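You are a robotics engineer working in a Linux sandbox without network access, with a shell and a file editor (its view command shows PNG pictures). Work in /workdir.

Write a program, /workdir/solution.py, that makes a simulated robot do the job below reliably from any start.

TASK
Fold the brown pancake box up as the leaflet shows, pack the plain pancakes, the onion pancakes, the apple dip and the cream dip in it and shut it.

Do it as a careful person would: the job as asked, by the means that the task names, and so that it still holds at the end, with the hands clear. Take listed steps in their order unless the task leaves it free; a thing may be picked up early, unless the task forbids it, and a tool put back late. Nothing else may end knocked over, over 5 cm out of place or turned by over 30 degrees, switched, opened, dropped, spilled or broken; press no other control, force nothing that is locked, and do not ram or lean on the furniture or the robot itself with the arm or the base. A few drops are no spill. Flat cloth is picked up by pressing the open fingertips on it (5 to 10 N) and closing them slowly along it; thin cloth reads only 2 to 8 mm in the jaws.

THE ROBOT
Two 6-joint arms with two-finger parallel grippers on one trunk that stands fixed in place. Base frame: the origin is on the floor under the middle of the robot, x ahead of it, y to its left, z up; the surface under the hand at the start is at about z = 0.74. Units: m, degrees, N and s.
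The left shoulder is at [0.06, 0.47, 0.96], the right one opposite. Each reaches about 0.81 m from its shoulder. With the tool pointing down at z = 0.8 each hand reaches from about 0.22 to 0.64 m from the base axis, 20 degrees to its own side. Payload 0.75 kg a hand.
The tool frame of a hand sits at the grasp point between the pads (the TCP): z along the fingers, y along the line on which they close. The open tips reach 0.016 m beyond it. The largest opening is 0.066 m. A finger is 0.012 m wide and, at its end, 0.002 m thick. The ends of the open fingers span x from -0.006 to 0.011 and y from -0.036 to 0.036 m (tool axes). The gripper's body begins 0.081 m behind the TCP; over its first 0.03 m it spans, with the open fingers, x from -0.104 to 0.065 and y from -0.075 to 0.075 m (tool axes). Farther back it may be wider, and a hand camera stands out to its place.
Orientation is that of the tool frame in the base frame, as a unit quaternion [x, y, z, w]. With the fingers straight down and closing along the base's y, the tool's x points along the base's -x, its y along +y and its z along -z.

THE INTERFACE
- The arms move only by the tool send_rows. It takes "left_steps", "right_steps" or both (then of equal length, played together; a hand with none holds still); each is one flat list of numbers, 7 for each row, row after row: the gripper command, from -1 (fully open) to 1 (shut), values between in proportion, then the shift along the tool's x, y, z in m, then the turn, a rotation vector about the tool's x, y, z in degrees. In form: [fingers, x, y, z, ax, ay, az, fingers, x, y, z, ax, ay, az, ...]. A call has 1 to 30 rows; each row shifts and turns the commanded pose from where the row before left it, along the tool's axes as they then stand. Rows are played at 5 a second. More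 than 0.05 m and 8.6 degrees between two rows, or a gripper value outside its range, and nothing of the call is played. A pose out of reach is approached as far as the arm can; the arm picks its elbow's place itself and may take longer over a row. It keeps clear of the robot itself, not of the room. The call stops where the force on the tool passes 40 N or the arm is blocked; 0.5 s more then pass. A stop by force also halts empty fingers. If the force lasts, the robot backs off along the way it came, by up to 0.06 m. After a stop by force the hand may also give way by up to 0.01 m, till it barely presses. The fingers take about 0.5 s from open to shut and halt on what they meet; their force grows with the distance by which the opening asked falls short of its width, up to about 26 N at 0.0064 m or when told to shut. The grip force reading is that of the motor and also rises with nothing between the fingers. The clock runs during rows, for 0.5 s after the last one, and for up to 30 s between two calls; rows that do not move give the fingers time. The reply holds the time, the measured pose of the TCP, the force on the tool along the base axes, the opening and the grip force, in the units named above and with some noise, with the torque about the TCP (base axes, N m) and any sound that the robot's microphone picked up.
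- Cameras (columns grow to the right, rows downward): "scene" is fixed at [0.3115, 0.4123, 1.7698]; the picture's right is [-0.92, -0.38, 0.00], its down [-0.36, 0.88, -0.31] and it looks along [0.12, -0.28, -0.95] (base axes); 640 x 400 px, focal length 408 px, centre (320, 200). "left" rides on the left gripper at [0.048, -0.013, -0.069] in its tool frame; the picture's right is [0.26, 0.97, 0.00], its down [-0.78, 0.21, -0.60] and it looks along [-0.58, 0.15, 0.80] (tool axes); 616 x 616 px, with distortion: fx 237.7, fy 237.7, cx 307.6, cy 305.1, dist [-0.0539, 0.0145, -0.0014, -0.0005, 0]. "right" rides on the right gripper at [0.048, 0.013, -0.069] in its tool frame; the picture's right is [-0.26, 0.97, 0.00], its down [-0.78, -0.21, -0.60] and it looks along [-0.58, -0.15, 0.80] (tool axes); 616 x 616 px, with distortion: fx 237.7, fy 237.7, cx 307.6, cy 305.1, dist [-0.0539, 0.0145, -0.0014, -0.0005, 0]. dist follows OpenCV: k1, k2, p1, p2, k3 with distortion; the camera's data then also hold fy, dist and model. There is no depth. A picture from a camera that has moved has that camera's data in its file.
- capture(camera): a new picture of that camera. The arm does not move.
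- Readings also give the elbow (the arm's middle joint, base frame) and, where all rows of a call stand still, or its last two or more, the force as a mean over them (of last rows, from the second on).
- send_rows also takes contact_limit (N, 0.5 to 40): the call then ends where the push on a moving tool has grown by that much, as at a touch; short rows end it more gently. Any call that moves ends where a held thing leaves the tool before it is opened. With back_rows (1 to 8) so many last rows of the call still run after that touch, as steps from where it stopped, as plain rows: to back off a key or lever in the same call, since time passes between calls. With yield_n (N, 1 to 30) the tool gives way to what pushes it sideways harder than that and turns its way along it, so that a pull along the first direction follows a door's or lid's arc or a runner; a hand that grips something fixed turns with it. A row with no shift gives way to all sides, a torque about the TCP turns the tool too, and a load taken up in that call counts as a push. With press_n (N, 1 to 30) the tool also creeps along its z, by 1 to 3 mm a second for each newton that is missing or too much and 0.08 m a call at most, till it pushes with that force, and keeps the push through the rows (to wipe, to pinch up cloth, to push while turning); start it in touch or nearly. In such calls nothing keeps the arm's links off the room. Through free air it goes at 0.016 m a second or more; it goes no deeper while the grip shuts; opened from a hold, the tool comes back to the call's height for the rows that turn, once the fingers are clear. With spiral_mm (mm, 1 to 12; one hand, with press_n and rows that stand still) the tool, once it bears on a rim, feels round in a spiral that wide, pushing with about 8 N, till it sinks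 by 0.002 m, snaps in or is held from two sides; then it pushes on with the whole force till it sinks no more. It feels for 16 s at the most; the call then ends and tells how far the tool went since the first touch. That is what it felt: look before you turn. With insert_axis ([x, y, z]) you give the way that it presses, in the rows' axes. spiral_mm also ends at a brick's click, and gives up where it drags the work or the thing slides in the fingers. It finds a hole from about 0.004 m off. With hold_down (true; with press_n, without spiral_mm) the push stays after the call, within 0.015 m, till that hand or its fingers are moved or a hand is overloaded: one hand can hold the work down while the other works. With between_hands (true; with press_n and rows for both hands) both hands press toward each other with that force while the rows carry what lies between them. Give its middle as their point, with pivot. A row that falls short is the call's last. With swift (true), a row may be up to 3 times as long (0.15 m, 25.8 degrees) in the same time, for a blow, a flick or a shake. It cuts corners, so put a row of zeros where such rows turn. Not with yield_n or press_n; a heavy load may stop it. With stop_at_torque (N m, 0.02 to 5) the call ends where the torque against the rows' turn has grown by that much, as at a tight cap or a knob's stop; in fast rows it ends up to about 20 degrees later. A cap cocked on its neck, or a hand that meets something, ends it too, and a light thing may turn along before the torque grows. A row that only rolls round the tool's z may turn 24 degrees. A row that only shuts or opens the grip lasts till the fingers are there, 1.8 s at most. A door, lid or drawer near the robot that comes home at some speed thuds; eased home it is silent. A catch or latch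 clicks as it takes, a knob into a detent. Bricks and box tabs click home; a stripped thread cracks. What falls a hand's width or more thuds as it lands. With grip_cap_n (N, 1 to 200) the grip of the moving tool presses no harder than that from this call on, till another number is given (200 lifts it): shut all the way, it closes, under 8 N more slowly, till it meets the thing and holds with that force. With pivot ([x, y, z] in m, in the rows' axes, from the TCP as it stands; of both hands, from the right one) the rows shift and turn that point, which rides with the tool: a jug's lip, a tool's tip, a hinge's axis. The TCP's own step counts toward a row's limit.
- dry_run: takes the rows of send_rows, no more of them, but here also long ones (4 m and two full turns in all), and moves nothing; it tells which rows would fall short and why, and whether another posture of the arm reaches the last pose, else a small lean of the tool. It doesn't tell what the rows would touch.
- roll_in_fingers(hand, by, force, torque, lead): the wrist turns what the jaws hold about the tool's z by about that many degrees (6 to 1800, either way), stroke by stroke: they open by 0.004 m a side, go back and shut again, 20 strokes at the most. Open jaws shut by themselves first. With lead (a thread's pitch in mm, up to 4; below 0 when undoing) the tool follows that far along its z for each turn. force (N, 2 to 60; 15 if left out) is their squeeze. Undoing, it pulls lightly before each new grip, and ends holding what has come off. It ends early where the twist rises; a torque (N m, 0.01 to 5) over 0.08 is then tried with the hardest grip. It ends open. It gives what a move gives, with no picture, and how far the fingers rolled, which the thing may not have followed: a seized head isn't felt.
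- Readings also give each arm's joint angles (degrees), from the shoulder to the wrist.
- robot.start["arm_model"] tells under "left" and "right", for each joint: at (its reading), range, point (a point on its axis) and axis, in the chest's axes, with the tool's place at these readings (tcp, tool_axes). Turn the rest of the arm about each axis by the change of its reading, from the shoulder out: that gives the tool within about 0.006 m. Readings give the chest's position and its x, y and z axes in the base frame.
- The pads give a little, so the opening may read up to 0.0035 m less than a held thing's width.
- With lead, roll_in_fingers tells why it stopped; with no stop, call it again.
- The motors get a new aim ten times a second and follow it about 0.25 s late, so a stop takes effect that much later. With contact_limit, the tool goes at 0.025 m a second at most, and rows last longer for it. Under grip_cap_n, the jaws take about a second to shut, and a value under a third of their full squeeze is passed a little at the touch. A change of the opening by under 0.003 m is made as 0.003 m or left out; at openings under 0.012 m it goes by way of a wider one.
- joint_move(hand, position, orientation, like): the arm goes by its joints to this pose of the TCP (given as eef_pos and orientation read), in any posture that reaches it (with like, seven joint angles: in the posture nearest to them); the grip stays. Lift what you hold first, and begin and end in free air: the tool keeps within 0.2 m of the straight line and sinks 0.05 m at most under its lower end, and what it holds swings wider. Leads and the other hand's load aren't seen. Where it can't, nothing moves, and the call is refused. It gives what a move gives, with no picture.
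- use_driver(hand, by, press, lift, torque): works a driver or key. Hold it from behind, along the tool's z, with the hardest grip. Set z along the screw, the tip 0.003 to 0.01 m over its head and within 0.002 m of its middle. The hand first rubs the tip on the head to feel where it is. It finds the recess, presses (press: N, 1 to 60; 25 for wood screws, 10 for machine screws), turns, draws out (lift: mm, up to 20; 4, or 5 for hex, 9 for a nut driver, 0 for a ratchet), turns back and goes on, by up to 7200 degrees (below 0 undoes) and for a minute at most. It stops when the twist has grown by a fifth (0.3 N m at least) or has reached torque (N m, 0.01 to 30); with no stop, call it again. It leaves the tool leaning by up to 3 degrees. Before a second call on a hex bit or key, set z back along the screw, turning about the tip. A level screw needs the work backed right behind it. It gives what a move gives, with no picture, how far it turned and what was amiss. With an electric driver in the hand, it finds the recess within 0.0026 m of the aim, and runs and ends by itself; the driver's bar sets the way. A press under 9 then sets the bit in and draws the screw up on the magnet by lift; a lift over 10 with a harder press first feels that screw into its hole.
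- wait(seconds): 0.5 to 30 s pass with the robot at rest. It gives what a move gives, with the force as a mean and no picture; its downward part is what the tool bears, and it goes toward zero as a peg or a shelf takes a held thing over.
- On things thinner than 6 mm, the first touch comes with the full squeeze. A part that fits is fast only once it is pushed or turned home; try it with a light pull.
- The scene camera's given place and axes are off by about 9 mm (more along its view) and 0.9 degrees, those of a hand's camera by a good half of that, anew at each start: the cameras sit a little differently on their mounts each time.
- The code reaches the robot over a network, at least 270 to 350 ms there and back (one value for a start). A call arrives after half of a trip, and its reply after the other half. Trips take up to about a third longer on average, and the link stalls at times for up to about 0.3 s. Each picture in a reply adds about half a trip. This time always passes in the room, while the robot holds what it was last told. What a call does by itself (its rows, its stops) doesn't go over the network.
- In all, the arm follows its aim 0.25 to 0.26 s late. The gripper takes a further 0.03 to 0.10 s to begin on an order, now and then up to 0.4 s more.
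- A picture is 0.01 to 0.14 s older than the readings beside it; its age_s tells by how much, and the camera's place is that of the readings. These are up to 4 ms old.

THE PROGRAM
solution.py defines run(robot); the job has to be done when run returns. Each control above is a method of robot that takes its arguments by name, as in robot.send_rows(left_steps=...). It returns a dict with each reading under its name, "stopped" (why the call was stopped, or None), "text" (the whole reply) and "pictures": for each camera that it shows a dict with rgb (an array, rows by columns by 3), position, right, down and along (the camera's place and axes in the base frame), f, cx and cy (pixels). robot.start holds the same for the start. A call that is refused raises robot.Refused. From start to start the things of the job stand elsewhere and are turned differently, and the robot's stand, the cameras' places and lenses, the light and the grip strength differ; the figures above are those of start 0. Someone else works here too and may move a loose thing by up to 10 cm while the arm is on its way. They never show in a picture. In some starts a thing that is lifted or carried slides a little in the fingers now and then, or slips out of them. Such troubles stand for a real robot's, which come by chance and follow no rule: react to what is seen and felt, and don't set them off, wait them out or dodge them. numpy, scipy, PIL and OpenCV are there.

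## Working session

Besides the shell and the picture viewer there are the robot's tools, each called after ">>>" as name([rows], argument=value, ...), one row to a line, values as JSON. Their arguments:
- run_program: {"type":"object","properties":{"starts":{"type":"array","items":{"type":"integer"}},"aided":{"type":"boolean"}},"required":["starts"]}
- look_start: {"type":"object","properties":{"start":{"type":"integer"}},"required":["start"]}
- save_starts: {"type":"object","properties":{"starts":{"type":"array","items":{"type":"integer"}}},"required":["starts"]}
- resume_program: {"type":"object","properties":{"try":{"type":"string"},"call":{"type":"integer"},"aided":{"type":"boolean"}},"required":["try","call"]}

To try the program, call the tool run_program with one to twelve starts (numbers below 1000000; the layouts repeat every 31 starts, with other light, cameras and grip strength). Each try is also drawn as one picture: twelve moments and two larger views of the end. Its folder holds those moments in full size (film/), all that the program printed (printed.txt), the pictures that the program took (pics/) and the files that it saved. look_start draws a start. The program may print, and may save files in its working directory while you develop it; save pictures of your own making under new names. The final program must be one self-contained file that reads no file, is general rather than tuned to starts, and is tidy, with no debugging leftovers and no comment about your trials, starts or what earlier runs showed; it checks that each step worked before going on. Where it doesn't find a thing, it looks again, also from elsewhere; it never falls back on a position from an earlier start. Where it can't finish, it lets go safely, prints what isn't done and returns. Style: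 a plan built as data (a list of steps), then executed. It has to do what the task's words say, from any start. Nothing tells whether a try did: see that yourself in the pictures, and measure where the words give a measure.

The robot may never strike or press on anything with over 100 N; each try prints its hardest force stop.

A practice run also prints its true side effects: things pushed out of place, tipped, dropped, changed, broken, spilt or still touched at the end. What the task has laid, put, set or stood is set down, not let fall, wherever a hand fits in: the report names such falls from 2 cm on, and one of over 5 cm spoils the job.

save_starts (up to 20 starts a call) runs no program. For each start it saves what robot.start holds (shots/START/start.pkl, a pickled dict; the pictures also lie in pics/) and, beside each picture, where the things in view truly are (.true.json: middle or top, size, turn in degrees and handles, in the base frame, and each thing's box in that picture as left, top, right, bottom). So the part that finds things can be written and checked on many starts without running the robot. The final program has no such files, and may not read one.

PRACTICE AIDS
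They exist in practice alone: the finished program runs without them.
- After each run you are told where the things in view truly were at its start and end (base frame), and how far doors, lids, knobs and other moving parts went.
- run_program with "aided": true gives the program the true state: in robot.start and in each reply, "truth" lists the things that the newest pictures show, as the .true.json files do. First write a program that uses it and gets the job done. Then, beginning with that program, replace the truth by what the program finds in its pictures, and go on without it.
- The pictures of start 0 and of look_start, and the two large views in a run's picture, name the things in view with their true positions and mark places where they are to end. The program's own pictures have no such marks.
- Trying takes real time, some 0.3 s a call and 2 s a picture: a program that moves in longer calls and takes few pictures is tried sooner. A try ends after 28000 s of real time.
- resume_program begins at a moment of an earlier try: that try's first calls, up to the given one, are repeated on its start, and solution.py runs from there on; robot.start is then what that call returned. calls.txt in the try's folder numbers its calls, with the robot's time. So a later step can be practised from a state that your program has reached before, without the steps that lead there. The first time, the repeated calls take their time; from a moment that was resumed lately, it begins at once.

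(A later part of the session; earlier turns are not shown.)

>>> resume_program(try="035_start13", call=137, aided=true)

```text
start 13: the program ran to its end; ended at 459 s after 22 calls; force stops 0; side effects: cake box right inner is still touched; cake box left side is still touched; cake box left inner is still touched; picture: runs/038_start13/film.png
truly, at the start (base frame, m): brown pancake box middle [0.341, 0.166, 0.741], turned -86.0 degrees; plain pancakes middle [0.478, -0.209, 0.757], turned 86.0 degrees; brown pancake box inside top [0.345, 0.166, 0.743], turned -86.0 degrees; onion pancakes middle [0.578, -0.133, 0.757], turned 86.0 degrees; apple dip middle [0.483, -0.127, 0.757], turned 86.0 degrees; cream dip middle [0.573, -0.215, 0.757], turned 86.0 degrees; brown pancake box right front ear middle [0.251, 0.028, 0.741], turned to -0.0 degrees (shut 90.0, open 0.0); brown pancake box front wall middle [0.241, 0.159, 0.741], turned to 0.0 degrees (shut 90.0, open 0.0); brown pancake box right outer wall middle [0.35, 0.031, 0.741], turned to 0.0 degrees (shut 90.0, open 0.0); brown pancake box right wall top middle [0.352, -0.004, 0.741], turned to 0.0 degrees (shut 90.0, open 0.0); small red tray middle [0.528, -0.171, 0.746], turned 86.0 degrees; brown pancake box right inner wall middle [0.355, -0.038, 0.741], turned to 0.0 degrees (shut 90.0, open 0.0); brown pancake box right back ear middle [0.449, 0.042, 0.741], turned to 0.0 degrees (shut 90.0, open 0.0); brown pancake box back wall middle [0.441, 0.172, 0.741], turned to -0.0 degrees (shut 90.0, open 0.0); brown pancake box left front ear middle [0.233, 0.29, 0.741], turned to -0.0 degrees (shut 90.0, open 0.0); brown pancake box left outer wall middle [0.332, 0.3, 0.741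], turned to 0.0 degrees (shut 90.0, open 0.0)
truly, at the end (base frame, m): brown pancake box middle [0.41, 0.284, 0.741], turned -86.0 degrees; plain pancakes middle [0.478, -0.209, 0.757], turned 86.0 degrees; brown pancake box inside top [0.414, 0.285, 0.743], turned -86.0 degrees; onion pancakes middle [0.578, -0.133, 0.757], turned 86.0 degrees; apple dip middle [0.483, -0.127, 0.757], turned 86.0 degrees; cream dip middle [0.573, -0.215, 0.757], turned 86.0 degrees; brown pancake box right inner wall middle [0.426, 0.081, 0.741], turned to 0.1 degrees (shut 90.0, open 0.0); brown pancake box left inner wall middle [0.404, 0.363, 0.786], turned to 94.0 degrees (shut 90.0, open 0.0); brown pancake box left wall top middle [0.402, 0.386, 0.807], turned to 46.5 degrees (shut 90.0, open 0.0); brown pancake box left front ear middle [0.36, 0.381, 0.776], turned to 90.0 degrees (shut 90.0, open 0.0); brown pancake box left outer wall middle [0.402, 0.388, 0.773], turned to 89.2 degrees (shut 90.0, open 0.0); brown pancake box right wall top middle [0.423, 0.115, 0.742], turned to -0.2 degrees (shut 90.0, open 0.0); brown pancake box right outer wall middle [0.42, 0.15, 0.742], turned to 0.0 degrees (shut 90.0, open 0.0); brown pancake box right front ear middle [0.346, 0.148, 0.771], turned to -0.9 degrees (shut 90.0, open 0.0); brown pancake box front wall middle [0.336, 0.279, 0.772], turned to 81.0 degrees (shut 90.0, open 0.0); brown pancake box right back ear middle [0.499, 0.16, 0.77], turned to -9.5 degrees (shut 90.0, open 0.0)
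truly, parts that move: brown pancake box right front ear turns from 90 (shut) to 0 (open) degrees: -0 at the start, -1.1 to -0 on the way, -0.9 at the end; brown pancake box front wall turns from 90 (shut) to 0 (open) degrees: 0 at the start, 0 to 87.3 on the way, 81 at the end; brown pancake box right outer wall turns from 90 (shut) to 0 (open) degrees: 0 at the start, 0 to 1.9 on the way, 0 at the end; brown pancake box right wall top turns from 90 (shut) to 0 (open) degrees: 0 at the start, -0.2 to 2.7 on the way, -0.2 at the end; brown pancake box right inner wall turns from 90 (shut) to 0 (open) degrees: 0 at the start, 0 to 1.8 on the way, 0.1 at the end; brown pancake box right back ear turns from 90 (shut) to 0 (open) degrees: 0 at the start, -22 to 0 on the way, -9.5 at the end; brown pancake box back wall turns from 90 (shut) to 0 (open) degrees: -0 at the start, -0 to 146.9 on the way, 85.2 at the end; brown pancake box left front ear turns from 90 (shut) to 0 (open) degrees: -0 at the start, -1.1 to 148.7 on the way, 90 at the end
p0.0 | d(8,10,-0) tilt6 riw=2 lwt=8 liw=27 rwt=3 low=92 lfe=108 row=2 lbe=104
#142 over -69 93 l(-72,-17,92) e(-2.7,2.7,-0.9) F(-2,-5,6) op0.0 | d(7,10,-0) liw=41 lwt=12 lfe=106 low=92 lbe=102
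#143 over -64 83 l(-67,-18,83) e(-2.8,1.6,0.4) F(-1,-3,8) op0.0 | d(7,10,-0) liw=54 lwt=15 lfe=105 low=92 lbe=101 fw=82
#144 over -63 77 l(-65,-18,77) e(-2.4,1.6,0.0) F(-1,-4,7) op0.0 | d(7,10,-0) liw=65 lwt=16 lfe=102 low=92 lbe=100 fw=82
== over #144 t=430 d(7,10,-0) liw=65 lwt=16 lfe=102 low=92 lbe=100 fw=82
#145 iron -62 75 8 l(-64,-18,76) e(-2.0,1.9,1.3) F(-2,-6,17) op0.0 | d(7,10,-0) liw=54 lwt=26 lfe=107 low=92 lbe=103 fw=82
#146 iron -61 74 14 l(-62,-18,74) e(-0.6,2.3,-0.2) F(-2,-3,24) op0.0 | d(7,10,-0) liw=37 lwt=51 lfe=107 low=92 lbe=102 fw=82
#147 iron -60 73 20 l(-61,-18,72) e(-0.6,2.0,-0.7) F(1,-2,28) op0.0 | d(7,10,-0) liw=27 lwt=65 lfe=105 low=92 lbe=102 fw=82
#148 iron -58 72 24 l(-60,-18,72) e(-2.4,2.2,-0.2) F(-0,-3,34) op0.0 | d(7,10,-0) liw=22 lwt=68 lfe=106 low=92 lbe=102 fw=82
#149 iron -56 71 24 l(-60,-18,72) e(-4.2,2.3,0.5) F(-4,-2,34) op0.0 | d(7,10,-0) liw=20 lwt=69 lfe=106 low=92 lbe=103 fw=82
#151 off l(-120,-21,97) e(-0.2,-0.7,-3.5) F(1,-0,-7) op0.0 | d(7,10,-0) liw=32 lwt=38 lfe=82 low=52 lbe=81
#152 open l(-149,-20,113) e(0.9,0.0,-2.2) F(0,1,-6) op65.9 | d(7,10,-0) liw=32 lwt=38 low=47 lfe=82 lbe=79 rbe=-10
== ironed #152 t=444 d(7,10,-0) liw=32 lwt=38 low=47 lfe=82 lbe=79 rbe=-10
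#153 roll -145 38 66 l(-112,-22,93) e(0.4,-1.6,-2.2) F(-2,2,4) op65.9 | d(7,10,-0) lwt=44 liw=37 low=51 lfe=82 lbe=80 rbe=-10
#154 roll -125 42 66 l(-86,-20,94) e(0.8,-0.4,-2.3) F(-2,6,-7) op65.9 | d(7,10,-0) liw=38 lwt=45 lfe=84 low=65 lbe=83 rbe=-10
#155 roll -112 45 62 l(-68,-20,86) e(0.0,-0.3,-2.5) F(-3,6,-8) op62.6 | d(7,10,-0) lwt=43 liw=36 lfe=88 low=80 lbe=87 rbe=-10
#156 roll -105.5 45 55 l(-61,-21,75) e(-0.4,-0.7,-1.8) F(-3,7,-5) op54.6 | d(7,10,-0) lwt=47 liw=39 lfe=89 low=88 lbe=90 fw=81
#157 roll -105.5 40 47 l(-60,-20,57) e(1.9,-0.4,-0.6) F(-0,-2,-4) op46.8 | d(7,10,-0) lwt=53 liw=56 lfe=94 low=91 lbe=96 fw=81
#158 roll -105.5 36 41 l(-63,-20,45) e(2.3,0.4,0.8) F(-2,-6,7) op40.5 | d(7,10,-0) lwt=48 liw=78 lfe=93 low=91 lbe=94 fw=81
#159 STOP stopped in row 3 (left hand): the held thing left the tool; the commanded pose is now the measured one
TROUBLE the left arm was held up: stopped in row 3 (left hand): the held thing left the tool; the commanded pose is now the measured one
== end #159 t=459 d(7,10,-0) liw=94 lwt=46 lfe=90 low=89 lbe=90 fw=81
```

```bash
cd /workdir; ls; ls ex src dev runs; wc -l src/* ex/*
```

```text
__pycache__
dev
ex
mk.py
pics
runs
shots
solution.py
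src
start0
dev:
cam.py
design.py
flat.py
geom.py
harness.py
load.py
mock.py
mont.py
old
rect.py
stubs.py
t_blank.py

ex:
a.py
b.py
c.py
cal.py
d.py
e.py
f.py
g.py
lib.py
slide.py

runs:
002_start2
003_start13
004_start13
005_start13
005_start19
006_start13
007_start13
008_start13
009_start13
010_start13
011_start13
012_start13
013_start13
014_start13
015_start13
016_start13
017_start13
018_start13
019_start13
020_start13
020_start9
021_start13
022_start13
023_start13
024_start13
025_start13
026_start13
027_start13
028_start13
029_start13
030_start13
031_start13
032_start13
033_start13
034_start13
035_start13
036_start13
037_start13
038_start13

src:
a_base.py
b_arm.py
c_box.py
d_see.py
e_job.py
f_fold.py
   78 src/a_base.py
  240 src/b_arm.py
  104 src/c_box.py
  168 src/d_see.py
   51 src/e_job.py
  200 src/f_fold.py
   28 ex/a.py
    6 ex/b.py
   33 ex/c.py
    2 ex/cal.py
   24 ex/d.py
   25 ex/e.py
   19 ex/f.py
   20 ex/g.py
   19 ex/lib.py
   16 ex/slide.py
 1033 total
```

```bash
cd /workdir; cat src/a_base.py src/b_arm.py src/c_box.py
```

```text
import copy

import cv2
import numpy as np
from scipy.ndimage import map_coordinates
from scipy.optimize import least_squares
from scipy.spatial.transform import Rotation

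MM = 0.001
TABLE = 0.740
UP = np.array([0.0, 0.0, 1.0])
HANDS = ("left", "right")


class Trouble(Exception):
    """A step could not be done."""


# ---------------------------------------------------------------- geometry

def unit(v):
    v = np.asarray(v, float)
    return v / np.linalg.norm(v)


def cos(degrees):
    return np.cos(np.radians(degrees))


def sin(degrees):
    return np.sin(np.radians(degrees))


def turn(axis, degrees):
    x, y, z = unit(axis)
    k = np.array([[0, -z, y], [z, 0, -x], [-y, x, 0]])
    return np.eye(3) + sin(degrees) * k + (1 - cos(degrees)) * k @ k


def rotvec(R):
    return Rotation.from_matrix(R).as_rotvec(degrees=True)


def from_rotvec(v):
    return Rotation.from_rotvec(v, degrees=True).as_matrix()


def orthonormal(M):
    u, _, v = np.linalg.svd(M)
    return u @ v


def frame(z, y):
    """Tool axes with the fingers along z, closing as nearly as possible along y."""
    z = unit(z)
    y = unit(np.asarray(y, float) - z * np.dot(y, z))
    return np.column_stack([np.cross(y, z), y, z])


def heading(azimuth, dip=0.0):
    return np.array([cos(azimuth) * cos(dip), sin(azimuth) * cos(dip), -sin(dip)])


def pointing(azimuth, dip, roll=0.0, lean=0.0):
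    """Tool axes for fingers pointing this way. Unrolled, they close in the upright plane, the +y finger on top;
    lean swings them about the line on which they close."""
    return frame(heading(azimuth, dip), heading(azimuth, dip - 90)) @ turn([0, 1, 0], lean) @ turn(UP, roll)


def sweep(first, last, step):
    """Values from first to last, both included, no more than step apart."""
    return np.linspace(first, last, int(np.ceil(abs(last - first) / step)) + 1)


def ramp(x, xs, ys):
    return float(np.interp(x, xs, ys))


# ---------------------------------------------------------------- the arms

MOVING_JOINTS = [0, 1, 3, 4, 5, 6]
JOINT_GIVE = np.array([0.7, 0.21, 0.15, 1.0, 0.35, 0.8])  # degrees per N m
FULL_GAP = 66.0
TIP = np.array([2.5, 0.0, 16.0]) * MM
PALM = np.array([0.0, 0.0, -50.0]) * MM


def fingertip(side, gap):
    """The end of the +y (1) or -y (-1) finger's pad, in tool axes."""
    return TIP + [0, side * gap / 2 * MM, 0]


class Pose:
    """A wanted state of a hand: its point 'at' (tool axes) lies at 'place'; gap in mm, push in N."""

    def __init__(self, place, axes, gap, at=TIP, push=(0, 0, 0)):
        self.place, self.axes, self.gap = np.array(place, float), axes, gap
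        self.at, self.push = np.array(at, float), np.array(push, float)

    @property
    def tcp(self):
        return self.place - self.axes @ self.at

    def but(self, shift=0.0, **changes):
        values = {**vars(self), **changes}
        values["place"] = values["place"] + shift
        return Pose(**values)

    def swung(self, centre, R):
        return self.but(place=centre + R @ (self.place - centre), axes=R @ self.axes)

    def backed(self, mm):
        return self.but(shift=-self.axes[:, 2] * mm * MM, push=(0, 0, 0))

    def toward(self, other, step, degrees=6.0):
        """Poses on the straight way to another, this one left out."""
        start = self.tcp + self.axes @ other.at
        swing = rotvec(other.axes @ self.axes.T)
        n = max(1, int(np.ceil(max(np.linalg.norm(other.place - start) / (step * MM), np.linalg.norm(swing) / degrees,
                                   np.linalg.norm(other.push - self.push) / 5) - 1e-6)))
        return [Pose(start + (other.place - start) * k, from_rotvec(swing * k) @ self.axes,
                     self.gap + (other.gap - self.gap) * k, other.at, self.push + (other.push - self.push) * k)
                for k in np.arange(1, n + 1) / n]


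class Chain:
    """Kinematics of one arm."""

    def __init__(self, model, chest):
        self.at = np.array(model["at"])[MOVING_JOINTS]
        self.points = np.array(model["point"])[MOVING_JOINTS] + chest
        self.axes = np.array([unit(a) for a in np.array(model["axis"])[MOVING_JOINTS]])
        self.limits = np.array(model["range"])[MOVING_JOINTS]
        self.tcp = np.array(model["tcp"]) + chest
        self.tool = orthonormal(np.array(model["tool_axes"]).T)

    def corrected(self, offsets, shift):
        """The same arm with its joints truly so many degrees beyond their readings and its foot shifted."""
        other = copy.copy(self)
        other.at, other.points, other.tcp = self.at - offsets, self.points + shift, self.tcp + shift
        return other

    def links(self, q):
        """The TCP's place and axes, and each joint's place and axis."""
        R, t = np.eye(3), np.zeros(3)
        points, axes = np.zeros((6, 3)), np.zeros((6, 3))
        for i in range(6):
            points[i], axes[i] = R @ self.points[i] + t, R @ self.axes[i]
            R = R @ turn(self.axes[i], q[i] - self.at[i])
            t = points[i] - R @ self.points[i]
        return R @ self.tcp + t, R @ self.tool, points, axes

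    def pose(self, q):
        return self.links(q)[:2]

    def solve(self, p, R, q):
        """Joint angles for a pose, starting from q, and by how much they miss it."""
        q = np.array(q, float)
        for _ in range(40):
            here, axes_now, points, axes = self.links(q)
            miss = np.r_[p - here, 0.2 * np.radians(rotvec(R @ axes_now.T))]
            if np.linalg.norm(miss) < 1e-5:
                break
            J = np.hstack([np.cross(axes, here - points), 0.2 * axes]).T
            step = np.degrees(np.linalg.solve(J.T @ J + 1e-6 * np.eye(6), J.T @ miss))
            q = np.clip(q + step * min(1, 20 / np.abs(step).max()), *self.limits.T)
        return q, np.linalg.norm(miss)

    def placed(self, q, at, place):
        """These joint angles, with shoulder and elbow changed so that a point of the hand comes to a place."""
        q = np.array(q, float)
        for _ in range(30):
            p, R, points, axes = self.links(q)
            J = np.cross(axes[:3], p + R @ at - points[:3]).T
            step = np.degrees(np.linalg.solve(J.T @ J + 1e-5 * np.eye(3), J.T @ (place - p - R @ at)))
            if np.abs(step).max() < 0.02:
                break
            q[:3] = np.clip(q[:3] + step * min(1, 25 / np.abs(step).max()), *self.limits[:3].T)
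        return q

    def posture(self, p, R):
        """Joint angles for a pose with the wrist bent down, and by how much they miss it."""
        wrist = self.tool.T @ (self.points[4] - self.tcp)
        q = self.placed([0, 10, 90, 0, 0, 0], wrist, p + R @ wrist)
        _, flat, _, axes = self.links(q)
        basis = orthonormal(np.column_stack([axes[3], axes[4], np.cross(axes[3], axes[4])]))
        a, b, c = Rotation.from_matrix(basis.T @ R @ flat.T @ basis).as_euler("XYX", degrees=True)
        q[3:] = (np.array([a, b, c * np.sign(axes[5] @ axes[3])]) + 180) % 360 - 180
        return self.solve(p, R, np.clip(q, *self.limits.T))

    def give(self, q, force):
        """By how much the joints' aims have to lead for the fingertips to push with this force."""
        p, R, points, axes = self.links(q)
        return (np.cross(p + R @ TIP - points, force) * axes).sum(1) * JOINT_GIVE

    def play(self, q):
        """Where each joint's aim has to lie for it to stand at q: middle and half width of its friction band."""
        p, R, points, axes = self.links(q)
        load = np.zeros(6)
        masses = [(6, p + R @ [-0.01, 0, -0.11], 0.9), (4, points[3], 0.7), (2, (points[1] + 2 * points[2]) / 3, 0.8)]
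        for n, place, kg in masses:
            load[:n] += (np.cross(place - points[:n], -9.81 * kg * UP) * axes[:n]).sum(1)
        sag = np.array([0, -0.166, 0.109, 0, 0.024, 0]) + np.array([0, -0.119, -0.152, -0.436, -0.182, 0]) * load
        band = np.array([0.147, 0.141, 0.28, 0.14, 0.19, 0.13]) + np.array([0, 0.075, 0, 0, 0, 0]) * np.abs(load)
        return sag, band


class Arm:
    """One arm: moves through wanted true poses, allowing for joint offsets, sag and friction."""

    def __init__(self, robot, name):
        self.robot, self.name = robot, name
        self.told = self.chain = Chain(robot.start["arm_model"][name], np.array(robot.start["chest position"]))
        self.read(robot.start)
        self.settle(FULL_GAP)
        (p, R), (place, axes) = self.read_pose, camera_pose(robot.start["pictures"][name])
        self.told_mount = self.mount = (R.T @ (place - p), R.T @ axes)

    def read(self, reply):
        n = self.name
        self.text = reply["text"]
        self.read_pose = (np.array(reply[n + "_eef_pos"]), Rotation.from_quat(reply[n + "_orientation"]).as_matrix())
        self.q = self.told.solve(*self.read_pose, np.array(reply[n + "_joint angles"])[MOVING_JOINTS])[0]
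        self.force = np.array(reply[n + "_force"])
        self.opening = reply[n + "_opening"] / MM

    def settle(self, gap, aim=None):
        """Take the arm's present place as its goal."""
        self.aim = aim or self.read_pose
        self.q_goal, self.drift, self.lead = self.q.copy(), np.zeros(6), np.zeros(6)
        self.goal = Pose(*self.pose, gap, at=np.zeros(3))

    @property
    def pose(self):
        return self.chain.pose(self.q)

    def point(self, at=TIP):
        p, R = self.pose
        return p + R @ at

    @property
    def miss(self):
        """From the goal to where the hand has got to."""
        return self.point(self.goal.at) - self.goal.place

    def look(self):
        picture = self.robot.capture(camera=self.name)["pictures"][self.name]
        place, axes = camera_pose(picture)
        R = axes @ self.told_mount[1].T
        view = View(picture, self.told.solve(place - R @ self.told_mount[0], R, self.q)[0])
        return view.carried(self.chain, self.mount)

    def reached(self, pose, solution):
        if solution[1] > 0.002:
            raise Trouble(f"the {self.name} arm does not reach {np.round(pose.place, 3)}")
        return solution[0]

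    def joints(self, pose, near):
        return self.reached(pose, self.chain.solve(pose.tcp, pose.axes, near))

    def row(self, pose, q):
        lead = self.told.give(q, pose.push)
        self.drift = np.clip(self.drift + (q + lead - self.q_goal - self.lead) / 0.12, -1, 1)
        sag, band = self.told.play(q)
        p, R = self.told.pose(q + lead + sag + band * self.drift)
        old_p, old_R = self.aim
        self.aim, self.q_goal, self.lead, self.goal = (p, R), q, lead, pose
        return [np.clip(1 - 2 * pose.gap / FULL_GAP, -1, 1), *(old_R.T @ (p - old_p)), *rotvec(old_R.T @ R)]

    def play(self, track, **options):
        """Play pairs of a pose and its joint angles, a row each."""
        for i in range(0, len(track), 30):
            steps = [float(x) for pose, q in track[i:i + 30] for x in self.row(pose, q)]
            reply = self.robot.send_rows(**{self.name + "_steps": steps}, **options)
            self.read(reply)
            if reply["stopped"] or "out of reach" in reply["text"]:
                self.settle(self.goal.gap)
                raise Trouble(f"the {self.name} arm was held up: {reply['stopped'] or 'out of reach'}")

    def move(self, *poses, step=20.0, rest=0, **options):
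        """Go through poses on straight lines, by step mm a row at most."""
        track = [(self.goal, self.q_goal)]
        for key in poses:
            for pose in track[-1][0].toward(key, step):
                last, q = track[-1]
                parts = np.abs(self.joints(pose, q) - q).max() / 12
                for part in last.toward(pose, step, 6.0 / parts) if parts > 1 else [pose]:
                    track.append((part, self.joints(part, track[-1][1])))
        self.play(track[1:] + track[-1:] * rest, **options)

    def travel(self, *poses, rest=0):
        """Go through poses in free air: the hand on straight lines, the wrist joint by joint."""
        track = [(self.goal, self.q_goal)]
        for key in poses:
            start, end = track[-1][1], self.reached(key, self.chain.posture(key.tcp, key.axes))
            first, last = (p + R @ PALM for p, R in map(self.chain.pose, (start, end)))
            way = [self.chain.placed(start + (end - start) * k, PALM, first + (last - first) * k) for k in np.linspace(0, 1, 17)]
            places, turns = zip(*map(self.chain.pose, way))
            rows = np.cumsum([0] + [max(np.linalg.norm(places[i + 1] - places[i]) / 0.04, np.abs(way[i + 1] - way[i]).max() / 14,
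                                        np.linalg.norm(rotvec(turns[i + 1] @ turns[i].T)) / 7, 1e-3) for i in range(16)])
            for row in sweep(0, rows[-1], 1)[1:-1]:
                q = np.array([np.interp(row, rows, angles) for angles in np.transpose(way)])
                track.append((Pose(*self.chain.pose(q), key.gap, np.zeros(3)), q))
            track.append((key, end))
        self.play(track[1:] + track[-1:] * rest)

    def grip(self, gap, rows=3, cap=200):
        self.play([(self.goal.but(gap=gap), self.q_goal)] * rows, grip_cap_n=cap)

    def anchor(self, pose):
        """Go to a pose by the robot's own joint move, after which its aim is known exactly."""
        q = self.reached(pose, self.chain.posture(pose.tcp, pose.axes))
        p, R = self.told.pose(q)
        self.read(self.robot.joint_move(hand=self.name, position=list(p), like=list(np.insert(q, 2, 0)),
                                        orientation=list(Rotation.from_matrix(R).as_quat())))
        self.settle(self.goal.gap, (p, R))


# ---------------------------------------------------------------- the box

# Box axes: x along the long side, y toward the lid, z up; mm, from the middle of the floor, on the table.
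CARD = 3.0
WALL_CREASE, EAR_CREASE, SIDE_CREASE, RIM_CREASE, INNER_CREASE = 69.0, 100.0, 103.3, 166.3, 173.2
LID_CREASE, WING_CREASE, TUCK_CREASE = 131.7, 92.5, 266.3
WALL_EDGE, EAR_EDGE, INNER_EDGE, WING_EDGE, TUCK_EDGE = 131.0, 165.2, 235.0, 146.8, 324.0
SIDES = {"left": -1, "right": 1}


def both_sides(half):
    return half + [(-x, y) for x, y in reversed(half)]


def blank_panels():
    """Each panel's parent, the way from its crease to its far edge, its crease's distance and its flat outline."""
    panels = {
        "floor": (None, None, 0, both_sides([(SIDE_CREASE, -69), (SIDE_CREASE, 69)])),
        "front wall": ("floor", (0, -1), WALL_CREASE,
                       both_sides([(2, -121), (8, -124.5), (11, -131), (100, -131), (100, -69)])),
        "back wall": ("floor", (0, 1), WALL_CREASE, both_sides([(100, 69), (100, LID_CREASE)])),
        "lid": ("back wall", (0, 1), LID_CREASE, both_sides([(92.5, LID_CREASE), (92.5, TUCK_CREASE)])),
        "tuck": ("lid", (0, 1), TUCK_CREASE,
                 both_sides([(88.3, TUCK_CREASE), (88.3, 304), (83.5, 315.5), (75, 322), (65, TUCK_EDGE)])),
    }
    ear = [(100, 71), (162, 71), (165.2, 75), (165.2, 114), (140.5, 126.6), (100, 129.7)]
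    inner = [(173.2, 66), (235, 63), (235, 50), (237.7, 47), (237.7, 25), (235, 22)]
    wing = [(92.5, 133), (99, 134.8), (111, 141), (122, 150.5), (134, 167), (146.8, 190), (146.8, 241.3), (92.5, 260.5)]
    for side, s in SIDES.items():
        for name, parent, crease, outline in [
            ("front ear", "front wall", EAR_CREASE, [(x, -y) for x, y in ear]),
            ("back ear", "back wall", EAR_CREASE, ear),
            ("outer", "floor", SIDE_CREASE, [(103.3, -69), (166.3, -69), (166.3, 69), (103.3, 69)]),
            ("rim", side + " outer", RIM_CREASE, [(166.3, -66), (173.2, -66), (173.2, 66), (166.3, 66)]),
            ("inner", side + " rim", INNER_CREASE, inner + [(x, -y) for x, y in reversed(inner)]),
            ("wing", "lid", WING_CREASE, wing),
        ]:
            panels[f"{side} {name}"] = (parent, (s, 0), crease, [(s * x, y) for x, y in outline])
    return panels


PANELS = blank_panels()


class Box:
    """Where the box stands and how far each panel is folded."""

    def __init__(self, x, y, yaw, folds=None):
        self.x, self.y, self.yaw = x, y, yaw
        self.folds = dict(folds or dict.fromkeys(PANELS, 0.0))

    def but(self, folds=(), **changes):
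        return Box(**{**vars(self), **changes, "folds": {**self.folds, **dict(folds)}})

    @property
    def axes(self):
        return turn(UP, self.yaw)

    def at(self, x, y, z=0.0):
        return np.array([self.x, self.y, TABLE]) + self.axes @ [x, y, z] * MM

    def shifted(self, x, y):
        return self.but(x=self.at(x, y)[0], y=self.at(x, y)[1])

    def local(self, point):
        return (np.asarray(point) - self.at(0, 0)) @ self.axes / MM

    def pointing(self, *angles, **more):
        return self.axes @ pointing(*angles, **more)

    def placing(self, name):
        """The turn and shift that take a panel's flat coordinates, in m, to the base frame."""
        parent, outward, crease, _ = PANELS[name]
        if parent is None:
            return self.axes, self.at(0, 0)
        R, t = self.placing(parent)
        hinge = np.array([*np.multiply(outward, crease), CARD / 2]) * MM
        fold = turn(np.cross([*outward, 0], UP), self.folds[name])
        return R @ fold, t + R @ (hinge - fold @ hinge)

    def on(self, name, x, y, z=CARD / 2):
        R, t = self.placing(name)
        return R @ [x, y, z] * MM + t

    def carry(self, name, pose):
        """A pose given in a panel's flat coordinates, as it lies with the panel folded."""
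        R, t = self.placing(name)
        return pose.but(place=R @ pose.place + t, axes=R @ pose.axes)

    def toward(self, other, step=8.0, degrees=4.0):
        """States on the way to another, this one left out."""
        angles = [other.yaw - self.yaw] + [other.folds[name] - self.folds[name] for name in PANELS]
        n = max(1, int(np.ceil(max(np.hypot(other.x - self.x, other.y - self.y) / (step * MM),
                                   np.abs(angles).max() / degrees))))
        return [Box(self.x + (other.x - self.x) * k, self.y + (other.y - self.y) * k, self.yaw + angles[0] * k,
                    {name: self.folds[name] + angle * k for name, angle in zip(PANELS, angles[1:])})
                for k in np.arange(1, n + 1) / n]

    def outline(self, name, z=CARD / 2):
        R, t = self.placing(name)
        flat = np.array(PANELS[name][3], float)
        return np.c_[flat, np.full(len(flat), z)] * MM @ R.T + t
```

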